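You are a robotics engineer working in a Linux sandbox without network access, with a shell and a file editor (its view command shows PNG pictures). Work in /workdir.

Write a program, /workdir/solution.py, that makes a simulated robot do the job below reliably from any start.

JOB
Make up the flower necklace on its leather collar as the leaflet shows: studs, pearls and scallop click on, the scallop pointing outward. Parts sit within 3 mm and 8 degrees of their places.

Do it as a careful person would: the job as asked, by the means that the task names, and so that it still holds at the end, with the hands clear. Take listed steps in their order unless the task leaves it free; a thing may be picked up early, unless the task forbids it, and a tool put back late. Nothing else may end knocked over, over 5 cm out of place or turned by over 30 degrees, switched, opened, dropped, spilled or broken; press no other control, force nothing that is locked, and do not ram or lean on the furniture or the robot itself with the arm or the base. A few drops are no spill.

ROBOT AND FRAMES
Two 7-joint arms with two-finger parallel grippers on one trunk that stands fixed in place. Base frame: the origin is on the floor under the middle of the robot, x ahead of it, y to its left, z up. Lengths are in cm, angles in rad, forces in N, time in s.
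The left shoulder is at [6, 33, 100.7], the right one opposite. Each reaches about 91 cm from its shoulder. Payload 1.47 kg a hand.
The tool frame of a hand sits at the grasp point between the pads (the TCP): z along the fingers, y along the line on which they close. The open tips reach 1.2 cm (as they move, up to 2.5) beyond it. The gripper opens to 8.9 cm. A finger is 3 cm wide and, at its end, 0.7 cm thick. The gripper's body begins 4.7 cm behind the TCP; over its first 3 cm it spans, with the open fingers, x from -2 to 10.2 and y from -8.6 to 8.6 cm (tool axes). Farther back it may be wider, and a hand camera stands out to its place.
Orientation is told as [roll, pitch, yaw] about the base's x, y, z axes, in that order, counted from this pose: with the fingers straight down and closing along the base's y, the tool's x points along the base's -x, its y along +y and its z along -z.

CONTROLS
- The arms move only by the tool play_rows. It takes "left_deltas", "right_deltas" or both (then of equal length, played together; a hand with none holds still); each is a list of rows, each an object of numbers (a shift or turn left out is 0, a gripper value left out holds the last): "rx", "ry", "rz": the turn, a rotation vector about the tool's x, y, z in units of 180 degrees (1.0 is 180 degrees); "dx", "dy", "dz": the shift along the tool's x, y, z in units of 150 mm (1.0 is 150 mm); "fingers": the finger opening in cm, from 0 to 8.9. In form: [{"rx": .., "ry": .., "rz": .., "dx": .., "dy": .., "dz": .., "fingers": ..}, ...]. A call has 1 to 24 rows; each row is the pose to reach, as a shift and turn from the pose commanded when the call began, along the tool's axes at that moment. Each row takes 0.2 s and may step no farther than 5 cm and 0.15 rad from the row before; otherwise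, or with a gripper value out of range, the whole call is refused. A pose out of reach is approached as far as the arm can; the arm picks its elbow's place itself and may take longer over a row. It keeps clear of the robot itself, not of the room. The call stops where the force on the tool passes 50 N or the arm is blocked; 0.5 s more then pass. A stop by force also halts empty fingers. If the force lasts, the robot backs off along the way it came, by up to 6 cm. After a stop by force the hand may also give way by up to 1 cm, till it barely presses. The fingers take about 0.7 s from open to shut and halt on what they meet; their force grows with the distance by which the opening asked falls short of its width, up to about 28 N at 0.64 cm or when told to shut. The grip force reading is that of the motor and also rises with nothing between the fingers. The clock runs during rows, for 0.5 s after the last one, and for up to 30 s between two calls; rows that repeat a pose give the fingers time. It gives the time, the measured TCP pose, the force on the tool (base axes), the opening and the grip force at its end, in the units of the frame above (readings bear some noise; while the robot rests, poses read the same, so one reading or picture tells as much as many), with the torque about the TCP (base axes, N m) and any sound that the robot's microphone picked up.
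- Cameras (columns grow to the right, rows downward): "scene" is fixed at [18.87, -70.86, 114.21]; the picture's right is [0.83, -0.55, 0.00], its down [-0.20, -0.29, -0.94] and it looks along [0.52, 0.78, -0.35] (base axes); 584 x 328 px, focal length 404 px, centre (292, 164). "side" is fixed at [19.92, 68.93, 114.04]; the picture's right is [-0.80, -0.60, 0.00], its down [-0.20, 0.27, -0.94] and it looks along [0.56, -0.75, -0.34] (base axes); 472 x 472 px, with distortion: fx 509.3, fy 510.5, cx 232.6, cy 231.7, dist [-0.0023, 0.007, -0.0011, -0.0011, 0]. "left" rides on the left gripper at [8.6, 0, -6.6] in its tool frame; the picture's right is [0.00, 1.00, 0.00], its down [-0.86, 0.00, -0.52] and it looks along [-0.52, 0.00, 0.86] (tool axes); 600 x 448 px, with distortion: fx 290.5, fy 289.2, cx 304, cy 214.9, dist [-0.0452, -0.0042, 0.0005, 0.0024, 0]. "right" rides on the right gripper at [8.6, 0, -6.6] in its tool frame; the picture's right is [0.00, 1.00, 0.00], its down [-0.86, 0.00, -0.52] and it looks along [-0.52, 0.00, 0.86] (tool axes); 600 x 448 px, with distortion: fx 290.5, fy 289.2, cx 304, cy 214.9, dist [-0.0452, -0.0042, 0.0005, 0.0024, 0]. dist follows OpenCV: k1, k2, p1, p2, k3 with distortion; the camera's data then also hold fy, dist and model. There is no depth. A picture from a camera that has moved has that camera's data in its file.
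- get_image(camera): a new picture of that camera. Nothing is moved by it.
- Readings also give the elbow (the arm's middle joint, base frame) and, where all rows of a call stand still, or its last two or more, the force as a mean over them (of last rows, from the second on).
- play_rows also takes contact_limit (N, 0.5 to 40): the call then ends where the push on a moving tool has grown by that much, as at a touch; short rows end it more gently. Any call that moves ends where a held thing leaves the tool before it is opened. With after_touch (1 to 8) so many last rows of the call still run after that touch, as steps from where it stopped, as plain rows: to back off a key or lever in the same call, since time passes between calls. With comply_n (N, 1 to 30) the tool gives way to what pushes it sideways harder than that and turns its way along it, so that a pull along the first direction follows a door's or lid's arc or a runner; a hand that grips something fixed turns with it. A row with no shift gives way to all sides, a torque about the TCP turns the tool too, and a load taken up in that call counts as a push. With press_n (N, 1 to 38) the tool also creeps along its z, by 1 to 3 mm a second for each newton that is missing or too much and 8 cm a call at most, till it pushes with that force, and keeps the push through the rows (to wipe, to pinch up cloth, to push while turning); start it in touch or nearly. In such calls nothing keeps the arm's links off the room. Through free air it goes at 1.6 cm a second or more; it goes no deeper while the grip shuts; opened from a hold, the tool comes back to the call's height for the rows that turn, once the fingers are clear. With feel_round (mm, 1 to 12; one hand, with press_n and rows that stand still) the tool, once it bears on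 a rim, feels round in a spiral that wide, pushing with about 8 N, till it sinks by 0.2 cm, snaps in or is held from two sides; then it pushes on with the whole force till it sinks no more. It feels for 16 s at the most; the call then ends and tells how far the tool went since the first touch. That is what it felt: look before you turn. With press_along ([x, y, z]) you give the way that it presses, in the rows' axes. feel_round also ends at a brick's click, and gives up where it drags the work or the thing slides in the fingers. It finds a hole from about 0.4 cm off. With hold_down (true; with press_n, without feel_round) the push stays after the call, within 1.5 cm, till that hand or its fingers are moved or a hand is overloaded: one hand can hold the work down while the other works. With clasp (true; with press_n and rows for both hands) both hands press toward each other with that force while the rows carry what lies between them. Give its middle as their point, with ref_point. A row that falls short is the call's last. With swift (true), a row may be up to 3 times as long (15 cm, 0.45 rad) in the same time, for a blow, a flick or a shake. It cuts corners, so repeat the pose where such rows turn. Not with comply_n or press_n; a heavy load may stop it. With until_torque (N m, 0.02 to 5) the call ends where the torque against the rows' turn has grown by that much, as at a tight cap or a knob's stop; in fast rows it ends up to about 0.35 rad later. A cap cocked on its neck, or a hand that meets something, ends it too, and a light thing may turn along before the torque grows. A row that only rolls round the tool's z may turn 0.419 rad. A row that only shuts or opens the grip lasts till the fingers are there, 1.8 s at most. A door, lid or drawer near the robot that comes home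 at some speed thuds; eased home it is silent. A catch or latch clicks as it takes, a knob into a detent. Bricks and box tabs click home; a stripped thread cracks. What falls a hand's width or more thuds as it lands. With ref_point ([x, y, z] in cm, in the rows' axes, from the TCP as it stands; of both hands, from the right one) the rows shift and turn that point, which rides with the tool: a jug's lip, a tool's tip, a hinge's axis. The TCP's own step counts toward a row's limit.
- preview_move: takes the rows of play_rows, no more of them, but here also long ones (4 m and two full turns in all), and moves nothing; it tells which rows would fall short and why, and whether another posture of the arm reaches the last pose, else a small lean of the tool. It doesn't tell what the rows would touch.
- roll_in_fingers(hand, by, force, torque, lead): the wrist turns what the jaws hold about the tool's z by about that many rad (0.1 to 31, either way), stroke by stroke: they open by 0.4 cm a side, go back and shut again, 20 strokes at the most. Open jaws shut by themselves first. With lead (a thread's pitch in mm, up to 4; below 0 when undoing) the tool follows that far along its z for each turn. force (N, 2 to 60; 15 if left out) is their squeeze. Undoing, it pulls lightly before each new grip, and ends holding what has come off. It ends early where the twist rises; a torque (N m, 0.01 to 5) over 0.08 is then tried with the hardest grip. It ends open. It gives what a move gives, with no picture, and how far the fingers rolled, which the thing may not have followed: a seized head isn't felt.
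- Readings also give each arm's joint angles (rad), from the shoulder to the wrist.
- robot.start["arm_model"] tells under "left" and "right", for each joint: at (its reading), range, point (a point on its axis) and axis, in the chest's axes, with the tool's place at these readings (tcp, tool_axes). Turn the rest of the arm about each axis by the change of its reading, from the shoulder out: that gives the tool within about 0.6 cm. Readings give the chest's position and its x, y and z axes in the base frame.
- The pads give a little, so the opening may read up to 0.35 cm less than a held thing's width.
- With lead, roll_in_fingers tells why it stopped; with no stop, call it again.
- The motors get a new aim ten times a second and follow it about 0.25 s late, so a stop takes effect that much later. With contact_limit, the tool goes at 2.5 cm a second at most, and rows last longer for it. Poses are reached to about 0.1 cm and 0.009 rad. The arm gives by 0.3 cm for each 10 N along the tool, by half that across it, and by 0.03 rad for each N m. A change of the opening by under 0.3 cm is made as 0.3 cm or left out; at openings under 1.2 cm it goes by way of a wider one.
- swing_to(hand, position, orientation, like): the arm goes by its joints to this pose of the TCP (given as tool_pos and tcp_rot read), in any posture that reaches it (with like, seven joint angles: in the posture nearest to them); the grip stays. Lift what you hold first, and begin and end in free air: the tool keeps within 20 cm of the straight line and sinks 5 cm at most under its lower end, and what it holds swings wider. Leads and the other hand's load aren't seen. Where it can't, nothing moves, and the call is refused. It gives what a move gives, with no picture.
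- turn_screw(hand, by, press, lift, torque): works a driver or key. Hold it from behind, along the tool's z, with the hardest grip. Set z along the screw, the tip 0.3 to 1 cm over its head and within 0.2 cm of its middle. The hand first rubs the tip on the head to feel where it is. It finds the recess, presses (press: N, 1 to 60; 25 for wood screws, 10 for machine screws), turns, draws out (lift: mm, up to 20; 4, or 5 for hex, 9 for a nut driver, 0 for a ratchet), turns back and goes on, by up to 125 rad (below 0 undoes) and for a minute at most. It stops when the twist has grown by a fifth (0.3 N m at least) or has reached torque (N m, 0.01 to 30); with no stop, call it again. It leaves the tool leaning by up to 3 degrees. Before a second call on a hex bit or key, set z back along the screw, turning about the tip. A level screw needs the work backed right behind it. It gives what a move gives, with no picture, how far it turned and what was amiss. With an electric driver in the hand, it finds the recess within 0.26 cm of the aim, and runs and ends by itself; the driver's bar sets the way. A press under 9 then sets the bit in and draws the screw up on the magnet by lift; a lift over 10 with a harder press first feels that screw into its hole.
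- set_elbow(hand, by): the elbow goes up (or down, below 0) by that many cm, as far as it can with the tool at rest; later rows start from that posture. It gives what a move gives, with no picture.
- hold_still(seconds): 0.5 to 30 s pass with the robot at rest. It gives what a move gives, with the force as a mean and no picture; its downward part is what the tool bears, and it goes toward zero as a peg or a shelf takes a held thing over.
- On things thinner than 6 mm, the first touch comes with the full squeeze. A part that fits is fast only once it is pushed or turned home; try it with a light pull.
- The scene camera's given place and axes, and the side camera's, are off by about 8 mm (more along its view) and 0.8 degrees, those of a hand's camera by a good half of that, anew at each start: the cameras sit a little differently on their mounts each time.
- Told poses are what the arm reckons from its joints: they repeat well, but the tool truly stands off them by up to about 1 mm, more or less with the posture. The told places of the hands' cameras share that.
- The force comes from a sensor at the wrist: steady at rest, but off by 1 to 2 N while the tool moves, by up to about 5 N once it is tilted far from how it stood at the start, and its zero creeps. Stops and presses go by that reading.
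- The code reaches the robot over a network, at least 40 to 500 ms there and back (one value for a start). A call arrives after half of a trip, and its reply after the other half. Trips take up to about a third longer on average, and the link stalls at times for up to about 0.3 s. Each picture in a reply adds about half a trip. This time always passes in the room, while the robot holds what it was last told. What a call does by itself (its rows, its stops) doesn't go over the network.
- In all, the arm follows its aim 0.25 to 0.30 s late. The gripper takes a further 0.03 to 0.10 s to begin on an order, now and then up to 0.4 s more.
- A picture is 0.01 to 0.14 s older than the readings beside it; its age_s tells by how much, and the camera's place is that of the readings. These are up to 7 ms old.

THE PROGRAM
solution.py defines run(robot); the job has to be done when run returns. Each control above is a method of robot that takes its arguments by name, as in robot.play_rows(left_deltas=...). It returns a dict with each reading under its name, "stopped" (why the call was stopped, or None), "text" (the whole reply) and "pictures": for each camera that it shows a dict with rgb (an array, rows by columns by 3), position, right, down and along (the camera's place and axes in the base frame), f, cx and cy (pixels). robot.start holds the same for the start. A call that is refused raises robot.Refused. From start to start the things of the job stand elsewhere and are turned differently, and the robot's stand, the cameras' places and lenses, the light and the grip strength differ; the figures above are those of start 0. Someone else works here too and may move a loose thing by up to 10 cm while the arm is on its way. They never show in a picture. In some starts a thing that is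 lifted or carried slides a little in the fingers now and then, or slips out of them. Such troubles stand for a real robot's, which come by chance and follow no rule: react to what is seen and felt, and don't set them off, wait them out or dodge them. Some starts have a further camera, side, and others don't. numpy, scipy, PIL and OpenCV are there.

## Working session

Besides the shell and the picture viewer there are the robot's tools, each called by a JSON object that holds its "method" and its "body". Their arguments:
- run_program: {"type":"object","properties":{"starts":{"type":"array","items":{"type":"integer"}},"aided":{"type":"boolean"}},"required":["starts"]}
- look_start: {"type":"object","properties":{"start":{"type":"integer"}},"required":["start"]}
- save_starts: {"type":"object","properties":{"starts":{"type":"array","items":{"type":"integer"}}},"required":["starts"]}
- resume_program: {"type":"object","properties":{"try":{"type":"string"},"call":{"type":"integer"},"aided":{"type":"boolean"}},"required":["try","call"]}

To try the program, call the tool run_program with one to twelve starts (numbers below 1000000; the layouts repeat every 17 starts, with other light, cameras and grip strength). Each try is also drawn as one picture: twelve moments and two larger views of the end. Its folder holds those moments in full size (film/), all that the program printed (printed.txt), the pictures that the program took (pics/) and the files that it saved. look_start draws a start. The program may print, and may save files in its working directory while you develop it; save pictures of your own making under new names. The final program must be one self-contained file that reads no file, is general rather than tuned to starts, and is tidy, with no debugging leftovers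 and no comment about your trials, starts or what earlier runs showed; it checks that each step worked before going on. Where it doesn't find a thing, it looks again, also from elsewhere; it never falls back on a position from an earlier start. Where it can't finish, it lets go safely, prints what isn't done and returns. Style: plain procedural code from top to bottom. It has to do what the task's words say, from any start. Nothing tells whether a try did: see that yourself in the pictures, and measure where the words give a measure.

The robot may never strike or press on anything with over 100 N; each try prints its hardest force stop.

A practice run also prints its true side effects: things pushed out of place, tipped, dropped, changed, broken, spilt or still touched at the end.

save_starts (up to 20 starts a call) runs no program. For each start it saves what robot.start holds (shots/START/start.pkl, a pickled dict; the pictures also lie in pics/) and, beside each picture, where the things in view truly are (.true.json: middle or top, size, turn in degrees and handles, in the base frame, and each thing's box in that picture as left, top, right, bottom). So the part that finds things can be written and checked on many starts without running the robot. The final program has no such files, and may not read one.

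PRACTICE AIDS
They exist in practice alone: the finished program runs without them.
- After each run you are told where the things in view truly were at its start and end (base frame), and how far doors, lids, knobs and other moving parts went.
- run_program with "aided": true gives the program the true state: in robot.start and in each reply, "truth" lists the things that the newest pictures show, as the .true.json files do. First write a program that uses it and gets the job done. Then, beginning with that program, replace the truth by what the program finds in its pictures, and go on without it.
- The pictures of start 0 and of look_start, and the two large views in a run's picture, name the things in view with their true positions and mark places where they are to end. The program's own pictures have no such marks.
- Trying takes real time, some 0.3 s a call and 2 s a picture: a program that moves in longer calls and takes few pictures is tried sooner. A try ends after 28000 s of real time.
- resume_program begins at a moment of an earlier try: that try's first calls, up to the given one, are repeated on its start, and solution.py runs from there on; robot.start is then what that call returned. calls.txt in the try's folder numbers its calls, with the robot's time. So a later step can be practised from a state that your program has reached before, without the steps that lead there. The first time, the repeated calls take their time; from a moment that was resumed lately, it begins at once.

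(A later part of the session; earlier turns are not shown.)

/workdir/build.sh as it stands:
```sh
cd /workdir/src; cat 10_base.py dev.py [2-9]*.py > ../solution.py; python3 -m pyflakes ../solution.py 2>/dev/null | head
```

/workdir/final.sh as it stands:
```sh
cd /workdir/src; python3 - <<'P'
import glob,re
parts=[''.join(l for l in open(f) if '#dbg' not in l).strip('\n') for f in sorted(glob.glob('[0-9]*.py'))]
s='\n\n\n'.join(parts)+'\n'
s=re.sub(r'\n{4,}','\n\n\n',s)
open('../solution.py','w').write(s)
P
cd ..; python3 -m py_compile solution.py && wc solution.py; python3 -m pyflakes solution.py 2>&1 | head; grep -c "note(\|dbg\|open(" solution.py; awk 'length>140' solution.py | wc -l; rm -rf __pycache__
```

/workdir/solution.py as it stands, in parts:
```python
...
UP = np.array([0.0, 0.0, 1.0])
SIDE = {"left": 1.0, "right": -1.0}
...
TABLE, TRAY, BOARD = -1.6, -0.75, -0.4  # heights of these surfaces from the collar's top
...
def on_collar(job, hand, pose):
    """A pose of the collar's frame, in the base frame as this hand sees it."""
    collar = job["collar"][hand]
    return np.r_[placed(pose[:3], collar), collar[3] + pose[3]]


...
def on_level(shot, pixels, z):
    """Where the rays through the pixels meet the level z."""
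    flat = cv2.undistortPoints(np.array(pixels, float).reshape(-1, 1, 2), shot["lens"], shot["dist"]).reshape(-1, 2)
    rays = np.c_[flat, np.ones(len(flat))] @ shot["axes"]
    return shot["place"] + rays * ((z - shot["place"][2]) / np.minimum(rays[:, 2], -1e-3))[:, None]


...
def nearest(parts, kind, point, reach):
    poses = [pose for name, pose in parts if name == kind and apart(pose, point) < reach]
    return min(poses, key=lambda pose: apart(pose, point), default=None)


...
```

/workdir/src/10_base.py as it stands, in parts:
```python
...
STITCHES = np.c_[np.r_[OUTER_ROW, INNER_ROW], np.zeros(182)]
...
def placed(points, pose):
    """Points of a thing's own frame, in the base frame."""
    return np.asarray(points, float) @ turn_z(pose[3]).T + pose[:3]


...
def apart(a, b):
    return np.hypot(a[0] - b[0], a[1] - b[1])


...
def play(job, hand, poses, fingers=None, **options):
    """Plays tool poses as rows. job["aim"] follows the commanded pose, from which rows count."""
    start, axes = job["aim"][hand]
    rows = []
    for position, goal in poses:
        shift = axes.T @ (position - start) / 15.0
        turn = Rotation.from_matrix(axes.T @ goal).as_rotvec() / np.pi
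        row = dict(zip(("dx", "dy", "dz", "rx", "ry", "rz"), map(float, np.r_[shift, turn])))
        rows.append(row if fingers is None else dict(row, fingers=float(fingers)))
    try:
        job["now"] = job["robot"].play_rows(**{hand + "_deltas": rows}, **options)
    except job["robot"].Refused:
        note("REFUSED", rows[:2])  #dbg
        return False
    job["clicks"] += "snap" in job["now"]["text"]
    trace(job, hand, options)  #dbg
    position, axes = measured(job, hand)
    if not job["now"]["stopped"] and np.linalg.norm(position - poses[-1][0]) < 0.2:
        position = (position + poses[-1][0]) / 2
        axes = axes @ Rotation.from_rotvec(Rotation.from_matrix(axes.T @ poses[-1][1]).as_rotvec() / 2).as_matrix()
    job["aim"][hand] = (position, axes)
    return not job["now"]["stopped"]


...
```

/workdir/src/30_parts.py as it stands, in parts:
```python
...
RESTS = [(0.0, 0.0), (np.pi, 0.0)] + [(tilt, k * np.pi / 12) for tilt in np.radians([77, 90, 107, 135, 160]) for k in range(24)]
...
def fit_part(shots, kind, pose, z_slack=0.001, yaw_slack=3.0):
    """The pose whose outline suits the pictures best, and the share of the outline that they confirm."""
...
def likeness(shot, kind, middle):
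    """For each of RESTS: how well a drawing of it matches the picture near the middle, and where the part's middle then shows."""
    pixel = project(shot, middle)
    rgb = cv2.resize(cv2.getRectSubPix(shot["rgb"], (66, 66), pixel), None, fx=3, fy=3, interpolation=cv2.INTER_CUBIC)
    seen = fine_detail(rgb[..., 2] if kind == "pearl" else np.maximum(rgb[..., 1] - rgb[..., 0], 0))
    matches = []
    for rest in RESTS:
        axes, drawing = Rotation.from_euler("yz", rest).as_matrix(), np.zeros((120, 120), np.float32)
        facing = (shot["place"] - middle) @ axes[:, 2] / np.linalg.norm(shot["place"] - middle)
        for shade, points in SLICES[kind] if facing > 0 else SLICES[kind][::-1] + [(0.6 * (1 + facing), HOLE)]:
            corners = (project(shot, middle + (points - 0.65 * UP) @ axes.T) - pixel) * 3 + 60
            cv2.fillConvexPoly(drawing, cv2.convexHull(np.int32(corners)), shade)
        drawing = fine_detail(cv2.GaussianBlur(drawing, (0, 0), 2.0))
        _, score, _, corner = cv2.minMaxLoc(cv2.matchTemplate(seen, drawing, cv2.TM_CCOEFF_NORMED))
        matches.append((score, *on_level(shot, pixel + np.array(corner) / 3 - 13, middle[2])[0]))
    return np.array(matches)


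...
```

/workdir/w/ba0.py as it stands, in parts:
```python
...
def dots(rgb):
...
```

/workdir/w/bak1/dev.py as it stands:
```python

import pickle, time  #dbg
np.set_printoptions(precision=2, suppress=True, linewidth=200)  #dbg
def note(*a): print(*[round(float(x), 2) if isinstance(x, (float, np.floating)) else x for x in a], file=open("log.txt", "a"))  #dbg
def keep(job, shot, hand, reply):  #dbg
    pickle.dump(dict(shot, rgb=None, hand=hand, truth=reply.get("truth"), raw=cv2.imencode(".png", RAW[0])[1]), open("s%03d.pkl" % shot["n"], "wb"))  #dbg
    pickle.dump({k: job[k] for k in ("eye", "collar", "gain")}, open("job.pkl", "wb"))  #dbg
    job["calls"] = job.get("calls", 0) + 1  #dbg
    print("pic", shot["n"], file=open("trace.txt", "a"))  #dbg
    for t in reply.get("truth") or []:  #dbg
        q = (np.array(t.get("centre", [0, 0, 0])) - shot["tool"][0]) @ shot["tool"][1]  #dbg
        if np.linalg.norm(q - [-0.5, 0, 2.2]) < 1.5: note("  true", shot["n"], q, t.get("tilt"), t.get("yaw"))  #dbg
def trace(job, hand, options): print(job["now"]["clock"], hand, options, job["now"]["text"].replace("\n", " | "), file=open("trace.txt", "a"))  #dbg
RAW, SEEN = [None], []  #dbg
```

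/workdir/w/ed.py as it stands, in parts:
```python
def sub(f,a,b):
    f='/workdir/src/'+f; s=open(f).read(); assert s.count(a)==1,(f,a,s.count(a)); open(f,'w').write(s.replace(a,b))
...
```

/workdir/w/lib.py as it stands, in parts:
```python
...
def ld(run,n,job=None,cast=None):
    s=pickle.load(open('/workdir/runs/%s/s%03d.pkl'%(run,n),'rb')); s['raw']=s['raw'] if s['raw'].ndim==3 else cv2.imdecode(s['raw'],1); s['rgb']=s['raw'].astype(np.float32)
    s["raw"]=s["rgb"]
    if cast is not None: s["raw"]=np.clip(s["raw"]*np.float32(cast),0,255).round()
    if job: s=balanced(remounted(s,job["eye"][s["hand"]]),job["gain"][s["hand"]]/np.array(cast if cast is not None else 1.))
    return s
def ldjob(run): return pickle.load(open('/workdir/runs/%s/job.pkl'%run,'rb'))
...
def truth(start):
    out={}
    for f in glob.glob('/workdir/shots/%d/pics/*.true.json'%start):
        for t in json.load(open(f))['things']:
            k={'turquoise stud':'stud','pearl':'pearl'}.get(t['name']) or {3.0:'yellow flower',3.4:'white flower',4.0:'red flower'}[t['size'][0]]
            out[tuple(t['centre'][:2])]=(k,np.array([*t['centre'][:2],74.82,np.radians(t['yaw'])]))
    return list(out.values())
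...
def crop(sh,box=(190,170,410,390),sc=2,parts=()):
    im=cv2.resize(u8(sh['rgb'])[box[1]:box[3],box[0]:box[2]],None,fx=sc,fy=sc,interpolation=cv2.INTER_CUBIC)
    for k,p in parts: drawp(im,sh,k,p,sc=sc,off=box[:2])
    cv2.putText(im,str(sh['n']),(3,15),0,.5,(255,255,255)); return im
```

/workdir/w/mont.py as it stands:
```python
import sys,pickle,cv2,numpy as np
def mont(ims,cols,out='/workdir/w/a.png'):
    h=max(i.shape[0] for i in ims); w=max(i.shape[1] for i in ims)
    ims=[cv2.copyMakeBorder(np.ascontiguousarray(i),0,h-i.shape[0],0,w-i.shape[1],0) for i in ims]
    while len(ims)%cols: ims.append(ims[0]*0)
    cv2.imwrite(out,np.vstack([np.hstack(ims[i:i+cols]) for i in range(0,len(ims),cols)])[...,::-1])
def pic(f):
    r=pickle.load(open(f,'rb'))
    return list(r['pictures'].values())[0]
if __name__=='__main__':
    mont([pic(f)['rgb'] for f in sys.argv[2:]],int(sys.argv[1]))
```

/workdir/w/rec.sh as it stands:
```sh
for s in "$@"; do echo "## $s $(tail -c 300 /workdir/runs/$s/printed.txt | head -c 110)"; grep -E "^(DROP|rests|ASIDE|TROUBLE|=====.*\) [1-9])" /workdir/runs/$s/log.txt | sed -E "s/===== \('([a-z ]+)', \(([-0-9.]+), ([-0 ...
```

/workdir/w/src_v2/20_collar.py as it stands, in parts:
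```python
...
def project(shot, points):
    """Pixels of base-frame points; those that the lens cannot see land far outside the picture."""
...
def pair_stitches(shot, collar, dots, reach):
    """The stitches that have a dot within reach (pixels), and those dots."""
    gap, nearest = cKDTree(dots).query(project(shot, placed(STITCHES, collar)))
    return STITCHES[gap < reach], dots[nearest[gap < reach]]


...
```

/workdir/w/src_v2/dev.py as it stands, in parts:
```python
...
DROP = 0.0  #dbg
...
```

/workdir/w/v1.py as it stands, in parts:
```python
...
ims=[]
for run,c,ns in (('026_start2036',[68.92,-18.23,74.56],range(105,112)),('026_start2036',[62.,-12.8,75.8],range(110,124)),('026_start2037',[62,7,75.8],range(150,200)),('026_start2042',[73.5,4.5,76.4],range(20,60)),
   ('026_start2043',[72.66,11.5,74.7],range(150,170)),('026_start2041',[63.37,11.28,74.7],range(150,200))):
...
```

```bash
cd /workdir; grep -c "^DROP" runs/027*/log.txt | tr '\n' ' '; sh w/rec.sh 027_start2048 027_start2044 027_start2045
```

```text
runs/027_start2044/log.txt:4 runs/027_start2045/log.txt:4 runs/027_start2046/log.txt:8 runs/027_start2047/log.txt:1 runs/027_start2048/log.txt:3 runs/027_start2049/log.txt:2 runs/027_start2050/log.txt:3 runs/027_start2051/log.txt:5 ## 027_start2048 Not done: the scallop at (-8.1, 0.0) on the collar is not in place.
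DROP yellow flower 2.5 [74.32 9.89 80.64] | TROUBLE | 
== yellow flower 1.87 7.66 #1 125.6 | 
== yellow flower 1.87 7.66 #2 131.9 | 
== yellow flower 1.87 7.66 #3 137.8 | ASIDE [-0.69 -0.83 0.22 -0.98] 0.0 | 
== yellow flower 1.87 7.66 #4 156.2 | DROP pearl 2.5 [ 73.82 -14.93 81.3 ] | TROUBLE | 
== pearl 5.19 -6.88 #1 917.6 | rests [135. 60.] 0.79 [ 71.27 -19.29 74.61] | ASIDE [-0.52 1.92 0.43 -1.04] 0.0 | 
== pearl 5.19 -6.88 #2 967.9 | rests [135. 210.] 0.86 [ 62. -12.94 75.85] | ASIDE [ 0.52 0.52 1.15 -1.61] 1.4 | 
== pearl 5.19 -6.88 #3 1012.8 | rests [107. 0.] 0.85 [ 59.74 -13.25 75.87] | ASIDE [ 1.57 -1.23 0.29 -0.66] 0.0 | 
== pearl 5.19 -6.88 #4 1060.5 | rests [107. 195.] 0.85 [ 61.99 -12.83 75.84] | ASIDE [ 0.26 0.26 1.15 -1.61] 1.4 | 
== pearl 5.19 -6.88 #5 1105.2 | rests [0. 0.] 0.92 [ 62.39 -13.02 75.89] | DROP scallop 0.6 [63.49 -2.88 81.49] | TROUBLE | 
== scallop -8.12 0.0 #1 1200.9 | 
== scallop -8.12 0.0 #2 1214.3 | 
== scallop -8.12 0.0 #3 1227.0 | ASIDE [ 0.2 0.34 0.36 -1.21] 0.0 | 
== scallop -8.12 0.0 #4 1237.9 | 
== scallop -8.12 0.0 #5 1303.3 | 
== scallop -8.12 0.0 #6 1363.9 | 
== scallop -8.12 0.0 #7 1429.9 | 
== scallop -8.12 0.0 #8 1522.9 | 
== scallop -8.12 0.0 #9 1606.9 | ASIDE [ 0.22 0.34 0.8 -1.46] 0.0 | 
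== scallop -8.12 0.0 #10 1698.4 | 
== scallop -8.12 0.0 #11 1771.4 | 
== scallop -8.12 0.0 #12 1855.5 | 
== scallop -8.12 0.0 #13 1943.9 | 
== scallop -8.12 0.0 #14 2036.6 | 
== scallop -8.12 0.0 #15 2128.5 | ASIDE [ 0.24 0.34 0.68 -1.36] 0.0 | 

## 027_start2044 The necklace is made up.
DROP yellow flower 0.6 [75.07 27.58 80.72] | TROUBLE | 
== yellow flower 1.87 7.66 #1 124.3 | DROP white flower 1.5 [ 72.26 -20.03 80.63] | TROUBLE | 
== white flower -2.49 -4.955 #1 261.2 | DROP pearl 0.6 [66.33 3.64 81.46] | TROUBLE | 
== pearl -6.745 3.6 #1 706.4 | rests [77. 75.] 0.66 [66.53 1.99 76.29] | ASIDE [-0.13 1.27 0.8 -1.46] 0.0 | 
== pearl -6.745 3.6 #2 756.5 | rests [ 77. 165.] 0.82 [62.21 6.88 75.9 ] | ASIDE [-0.26 -0.26 1.15 -1.61] 1.34 | 
== pearl -6.745 3.6 #3 803.3 | rests [0. 0.] 0.8 [62.03 6.81 75.89] | DROP scallop 0.6 [ 65.55 -32.01 81.43] | TROUBLE | 
== scallop -8.12 0.0 #1 1037.8 | 

## 027_start2045 The necklace is made up.
DROP stud 0.6 [ 73.88 -22.77 80.61] | TROUBLE | 
== stud 1.87 -7.66 #1 289.1 | rests [0. 0.] 0.79 [ 67.55 -32.75 75.4 ] | rests [180. 0.] 0.78 [ 75.03 -26. 75.41] | ASIDE [ 0.34 0.34 0.29 -0.66] 0.0 | 
== stud -2.49 -4.955 #1 384.7 | rests [180. 0.] 0.8 [ 62.05 -12.95 75.84] | ASIDE [ 0.34 0.34 1.15 -1.61] 1.4 | 
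== stud -2.49 -4.955 #2 430.7 | rests [ 90. 195.] 0.62 [ 62.31 -12.9 75.85] | ASIDE [ 0.26 0.26 1.15 -1.61] 1.4 | 
== stud -2.49 -4.955 #3 474.0 | rests [0. 0.] 0.78 [ 62.09 -12.65 75.88] | DROP stud 2.5 [72.44 10.58 80.63] | TROUBLE | 
== stud 1.87 7.66 #1 564.6 | rests [0. 0.] 0.81 [75.67 20.2 75.47] | rests [160. 135.] 0.74 [71.72 12.59 74.75] | ASIDE [-0.92 -0.57 0.8 -1.46] 0.0 | 
== stud -2.49 4.955 #1 659.8 | rests [180. 0.] 0.75 [62.05 6.89 75.93] | ASIDE [-0.44 -0.44 1.15 -1.61] 1.4 | 
== stud -2.49 4.955 #2 703.5 | rests [0. 0.] 0.79 [ 59.46 -27.82 75.45] | 
== stud -4.3 0.0 #1 837.9 | rests [107. 165.] 0.59 [61.79 7.52 75.9 ] | ASIDE [-0.26 -0.26 1.15 -1.61] 1.4 | 
== stud -4.3 0.0 #2 932.2 | rests [0. 0.] 0.79 [62.47 7.02 75.91] | DROP pearl 1.5 [ 69.69 -11.37 81.34] | TROUBLE | 
== pearl -1.87 -8.54 #1 1194.8 | rests [135. 345.] 0.8 [ 67.53 -12.13 75.79] | ASIDE [ 1.31 -1.23 0.8 -1.46] 0.0 | 
== pearl -1.87 -8.54 #2 1243.8 | rests [135. 210.] 0.87 [ 61.95 -13.04 75.79] | ASIDE [ 0.52 0.52 1.15 -1.61] 1.4 | 
== pearl -1.87 -8.54 #3 1292.7 | rests [0. 0.] 0.9 [ 66.33 -26.5 75.39] | rests [107. 15.] 0.85 [ 59.7 -13.29 75.8 ] | ASIDE [ 1.83 -1.23 0.29 -0.66] 0.0 | 
== pearl 5.19 -6.88 #1 1397.8 | rests [107. 195.] 0.83 [ 61.94 -12.9 75.84] | ASIDE [ 0.26 0.26 1.15 -1.61] 1.4 | 
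== pearl 5.19 -6.88 #2 1443.7 | rests [0. 0.] 0.92 [ 62.13 -12.62 75.81] | DROP scallop 2.5 [ 68.45 -31.43 81.38] | TROUBLE | 
== scallop -8.12 0.0 #1 1531.4 | 
```

View /workdir/runs/027_start2048/film.png

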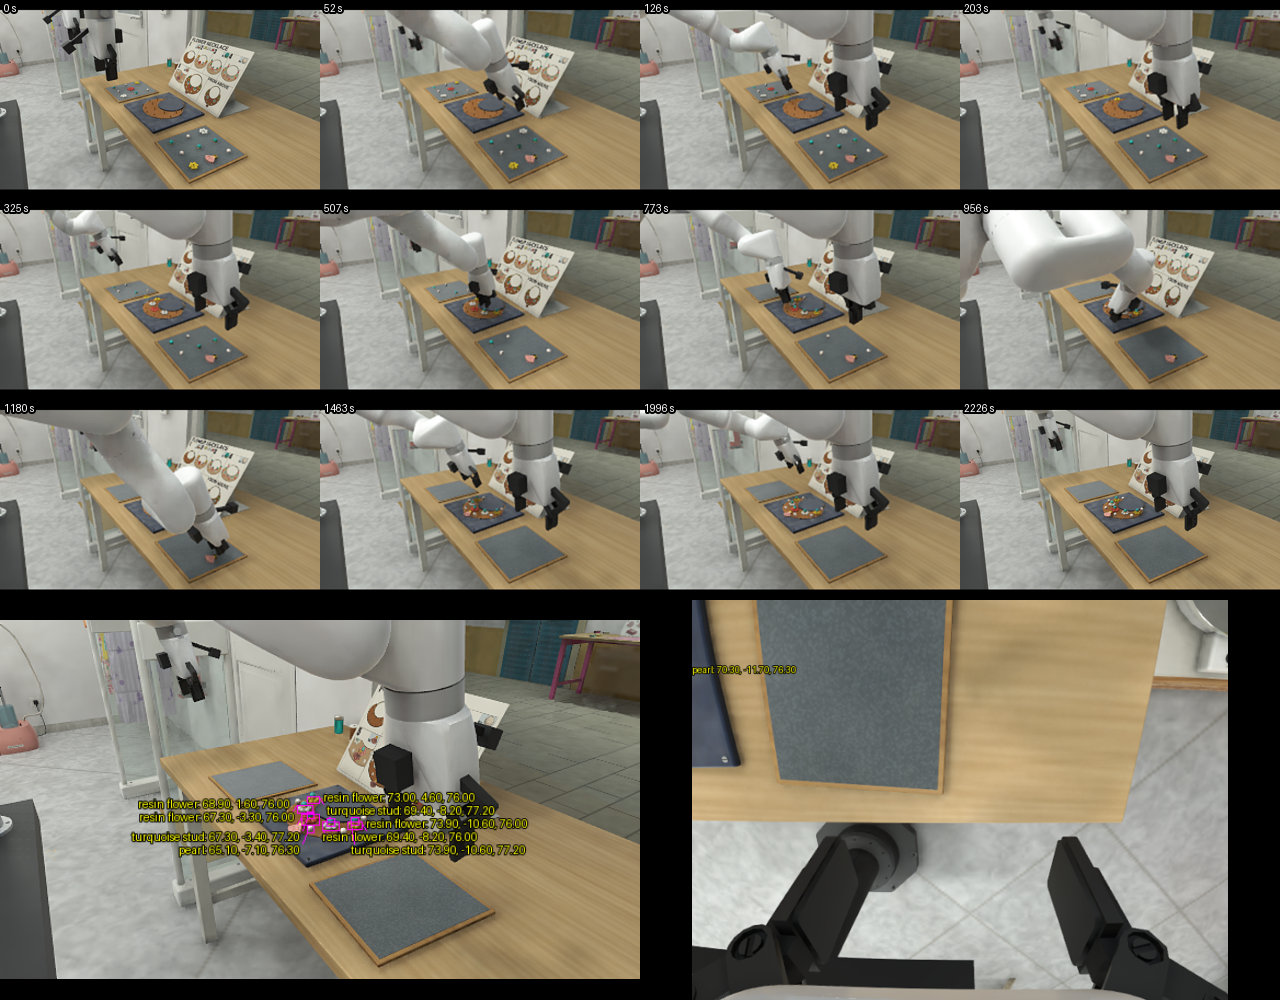

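```bash
cd /workdir; awk '/DROP scallop/,/5 1303.3/' runs/027_start2048/log.txt | grep -v "^plan\|^loose" | cut -c1-130 | head -50; echo; grep "^collar" runs/027_start2048/log.txt | awk '{print NR,$NF}' | awk '{if(($2-p)>0.008||(p-$2)>0.008)printf "%s:%s ",$1,$2; p=$2}'; echo; awk '/stud., .1.87, 7.66/,/stud., .-2.49, 4.955/' runs/027_start2044/log.txt | grep -v "^plan" | cut -c1-130
```

```text
DROP scallop 0.6 [63.49 -2.88 81.49]
TROUBLE False None 
  tipped 154 resin flower [73.5, -10.6, 76.0] 180 147.0
collar 126 [71.78 -2.96 75.62] -0.008
does not sit
===== ('scallop', (-8.12, 0.0, 0.0, 3.141592653589793), 0.55) 1 1200.9
  tipped 155 resin flower [73.5, -10.6, 76.0] 180 147.0
  tipped 156 resin flower [73.5, -10.6, 76.0] 180 147.0
at [64.49 -4.29 75.22 -2.94] 0.69 -0.4
touch True 1.36 [-0.5 -0.4  0.8]
===== ('scallop', (-8.12, 0.0, 0.0, 3.141592653589793), 0.55) 2 1214.3
  tipped 157 resin flower [73.6, -10.6, 76.0] 180 148.0
  tipped 158 resin flower [73.6, -10.6, 76.0] 180 148.0
at [64.44 -4.38 75.1  -2.94] 0.72 -0.52
touch True 1.37 [-0.6  0.2  0.7]
===== ('scallop', (-8.12, 0.0, 0.0, 3.141592653589793), 0.55) 3 1227.0
  tipped 159 resin flower [73.7, -10.6, 76.0] 180 148.0
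ASIDE scallop [64.41 -4.39 75.02 -2.95] [ 0.2   0.34  0.36 -1.21] 0.0
touch True 1.28 [-0.5  0.1  1. ]
  tipped 160 resin flower [73.7, -10.6, 76.0] 180 149.0
===== ('scallop', (-8.12, 0.0, 0.0, 3.141592653589793), 0.55) 4 1237.9
  tipped 161 resin flower [73.7, -10.6, 76.0] 180 149.0
  tipped 162 resin flower [73.7, -10.6, 76.0] 180 149.0
  tipped 163 resin flower [73.7, -10.6, 76.0] 180 149.0
  tipped 164 resin flower [73.7, -10.6, 76.0] 180 149.0
  tipped 165 resin flower [73.7, -10.6, 76.0] 180 149.0
  tipped 166 resin flower [73.7, -10.6, 76.0] 180 149.0
  tipped 167 resin flower [73.7, -10.6, 76.0] 180 149.0
  tipped 168 resin flower [73.7, -10.6, 76.0] 180 149.0
  tipped 169 resin flower [73.7, -10.6, 76.0] 180 149.0
  tipped 170 resin flower [73.7, -10.6, 76.0] 180 149.0
  tipped 171 resin flower [73.7, -10.6, 76.0] 180 149.0
  tipped 172 resin flower [73.7, -10.6, 76.0] 180 149.0
at [64.29 -4.6  75.92 -2.91] 0.46 0.3
===== ('scallop', (-8.12, 0.0, 0.0, 3.141592653589793), 0.55) 5 1303.3


===== ('stud', (1.87, 7.66, 0.9, 0.0), 1.45) 0 427.0
upright 0.7 0.61
at [67.51 19.37 74.9   0.  ] 0.96 -0.81
touch True 0.06 [-0.7  0.2 -0.1]
grip 1.36 28.6 [-0.3  0.  -0.1] -0.07
  true 65 [-0.47 -0.05  2.18] 0 -92.0
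held [-0.61 -0.1   2.72  0.26] [ 0.01 -0.08  0.    0.  ] 0.66
  true 66 [-0.52 -0.11  2.2 ] 0 -100.0
collar 117 [71.59 -3.1  75.68] -0.000
line up 66 [-0.02  0.01 -1.  ] slid 0.02 0.9 yaw -0.14
down 0.2 1 [-0.5  0.   0.2]
collar 142 [71.65 -3.11 75.69] -0.004
sits stud [-0.05 -0.01  0.05] 0.0
press -0.4 0.17 touch 0.0 [-0.6  0.   0.6]
pressed 0 26.0 [-0.16 -0.39  2.4 ] [-0.05 -0.01 -0.01]
pressed 1 40.0 [-1.64 -0.48  3.8 ] [ 0.01  0.02 -0.1 ]
===== ('stud', (-2.49, 4.955, 0.9, 0.0), 1.45) 0 482.6
```

```bash
cd /workdir/w; cat > v6.py <<'P'
from lib import *
ims=[]
for run,flip in (('026_start2042',1),('027_start2048',1),('026_start2042',0),('027_start2048',0)):
    job=ldjob(run); row=[]
    for n in range(18,70):
        sh=ld(run,n,job)
        for t in sh['truth']:
            if t['name']!='resin flower' or t['size'][0]>3.1 or (t.get('tilt',0)>170)!=flip or 5<t.get('tilt',0)<170: continue
            c=np.array(t['centre']); p=project(sh,c).astype(int); h=45
            if not (h<p[0]<600-h and h<p[1]<448-h) or np.linalg.norm(sh['place']-c)>17.5: continue
            if any(u['name']=='turquoise stud' and apart(u['centre'],c)<.5 for u in sh['truth']): continue
            im=crop(sh,(p[0]-h,p[1]-h,p[0]+h,p[1]+h),2); cv2.putText(im,'%s'%t.get('tilt'),(3,175),0,.5,(255,255,0)); row.append(im)
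    row=row[:7]
    ims.append(np.hstack(row+[np.zeros((180,180,3),np.uint8)]*(7-len(row))))
cv2.imwrite('a.png',np.vstack(ims)[...,::-1])
P
python3 v6.py
```

```text
(no output)
```

View /workdir/w/a.png

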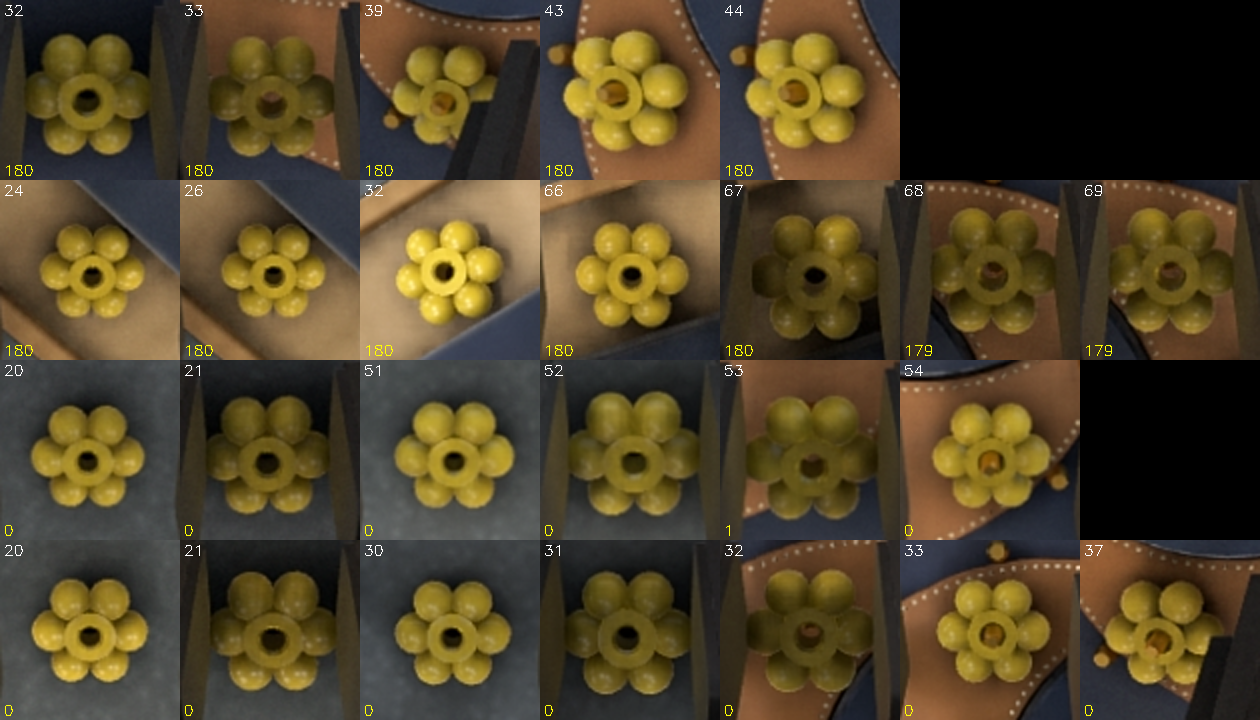

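```bash
cd /workdir; rm -rf w/src_v3; cp -r src w/src_v3; sh final.sh; awk 'length>135{print FILENAME":"NR": "length}' solution.py; python3 - <<'P'
import ast,re,builtins
s=open('/workdir/solution.py').read(); t=ast.parse(s)
names=[n.name for n in t.body if isinstance(n,ast.FunctionDef)]+[x.id for n in t.body if isinstance(n,ast.Assign) for tg in n.targets for x in ast.walk(tg) if isinstance(x,ast.Name)]+[a.asname or a.name for n in t.body if isinstance(n,(ast.Import,ast.ImportFrom)) for a in n.names]
print('unused',[n for n in names if len(re.findall(r'\b'+n+r'\b',s))<2], 'dups',[n for n in set(names) if names.count(n)>1])
for f in [n for n in t.body if isinstance(n,ast.FunctionDef)]:
    st={x.id for x in ast.walk(f) if isinstance(x,ast.Name) and isinstance(x.ctx,ast.Store)}|{a.arg for x in ast.walk(f) if isinstance(x,ast.arguments) for a in x.args+([x.kwarg] if x.kwarg else [])}|{x.name for x in ast.walk(f) if isinstance(x,(ast.FunctionDef,ast.ExceptHandler)) and x is not f and x.name}
    ld={x.id for x in ast.walk(f) if isinstance(x,ast.Name) and isinstance(x.ctx,ast.Load)}
    if st-ld-{'_'}: print(f.name,'unused',st-ld-{'_'})
    if ld-st-set(names)-set(dir(builtins)): print(f.name,'undefined',ld-st-set(names)-set(dir(builtins)))
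    if st&set(names): print(f.name,'shadows',st&set(names))
P
```

```text
 1261  8458 63387 solution.py
python3.13: No module named pyflakes
0
0
solution.py:537: 137
unused ['run'] dups []
play shadows {'shift'}
pair_stitches shadows {'nearest'}
rate_stances shadows {'in_tool'}
```

```bash
cd /workdir/w; python3 - <<'P'
from ed import *
sub('10_base.py','''        shift = axes.T @ (position - start) / 15.0
        turn = Rotation.from_matrix(axes.T @ goal).as_rotvec() / np.pi
        row = dict(zip(("dx", "dy", "dz", "rx", "ry", "rz"), map(float, np.r_[shift, turn])))''','''        offset = axes.T @ (position - start) / 15.0
        turn = Rotation.from_matrix(axes.T @ goal).as_rotvec() / np.pi
        row = dict(zip(("dx", "dy", "dz", "rx", "ry", "rz"), map(float, np.r_[offset, turn])))''')
sub('20_collar.py','''    gap, nearest = cKDTree(dots).query(project(shot, placed(STITCHES, collar)))
    return STITCHES[gap < reach], dots[nearest[gap < reach]]''','''    gap, index = cKDTree(dots).query(project(shot, placed(STITCHES, collar)))
    return STITCHES[gap < reach], dots[index[gap < reach]]''')
s=open('/workdir/src/20_collar.py').read().replace('trials','guesses').replace('trial','guess'); open('/workdir/src/20_collar.py','w').write(s)
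s=open('/workdir/src/40_plan.py').read().replace('in_tool','tool_point'); open('/workdir/src/40_plan.py','w').write(s)
sub('30_parts.py','''    """For each of RESTS: how well a drawing of it matches the picture near the middle, and where the part's middle then shows."""''','''    """For each of RESTS: how well its drawing matches the picture near the middle, and where the part's middle then shows."""''')
P
cd ..; sh final.sh 2>&1 | grep -v pyflakes; awk 'length>132{print NR": "$0}' solution.py; grep -n -i "trial\|earlier\|start [0-9]\|debug\|todo\|practice" solution.py
```

```text
 1261  8456 63393 solution.py
0
0
537:     one = np.array([(x, y, tip - up) for x in np.linspace(-1.5, 1.5, 13) for up, thick in ((0, 0.68), (0.9, 0.8), (1.8, 1.1), (3.6, 1.1))
750:     spots = [on_collar(job, hand, (x, y * SIDE[hand], BOARD, 0))[:3] for x, y in ((-9.7, 10), (-10.3, 7.5), (-7.5, 10.8), (-9.7, -10))]
1014:     part = fit_part([shot], kind, np.r_[on_level(shot, project(shot, part[:3] + 0.6 * UP), goal[2] + 0.65)[0] - 0.6 * UP, part[3]])[0]
```

```bash
cd /workdir/w; python3 - <<'P'
from ed import *
sub('30_parts.py','''    one = np.array([(x, y, tip - up) for x in np.linspace(-1.5, 1.5, 13) for up, thick in ((0, 0.68), (0.9, 0.8), (1.8, 1.1), (3.6, 1.1))
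''','''    one = np.array([(x, y, tip - up) for x in np.linspace(-1.5, 1.5, 13)
                    for up, thick in ((0, 0.68), (0.9, 0.8), (1.8, 1.1), (3.6, 1.1))
''')
sub('40_plan.py','''    spots = [on_collar(job, hand, (x, y * SIDE[hand], BOARD, 0))[:3] for x, y in ((-9.7, 10), (-10.3, 7.5), (-7.5, 10.8), (-9.7, -10))]
''','''    corners = ((-9.7, 10.0), (-10.3, 7.5), (-7.5, 10.8), (-9.7, -10.0))
    spots = [on_collar(job, hand, (x, y * SIDE[hand], BOARD, 0))[:3] for x, y in corners]
''')
sub('50_hands.py','''    part = fit_part([shot], kind, np.r_[on_level(shot, project(shot, part[:3] + 0.6 * UP), goal[2] + 0.65)[0] - 0.6 * UP, part[3]])[0]
''','''    level = on_level(shot, project(shot, part[:3] + 0.6 * UP), goal[2] + 0.65)[0] - 0.6 * UP
    part = fit_part([shot], kind, np.r_[level, part[3]])[0]
''')
P
cd ..; sh final.sh 2>&1 | grep -v pyflakes; cp solution.py w/final_v3.py; rm -rf w/src_v3; cp -r src w/src_v3; md5sum solution.py
```

```text
 1264  8462 63457 solution.py
0
0
60b20469205add8adba7e110e428347c  solution.py
```

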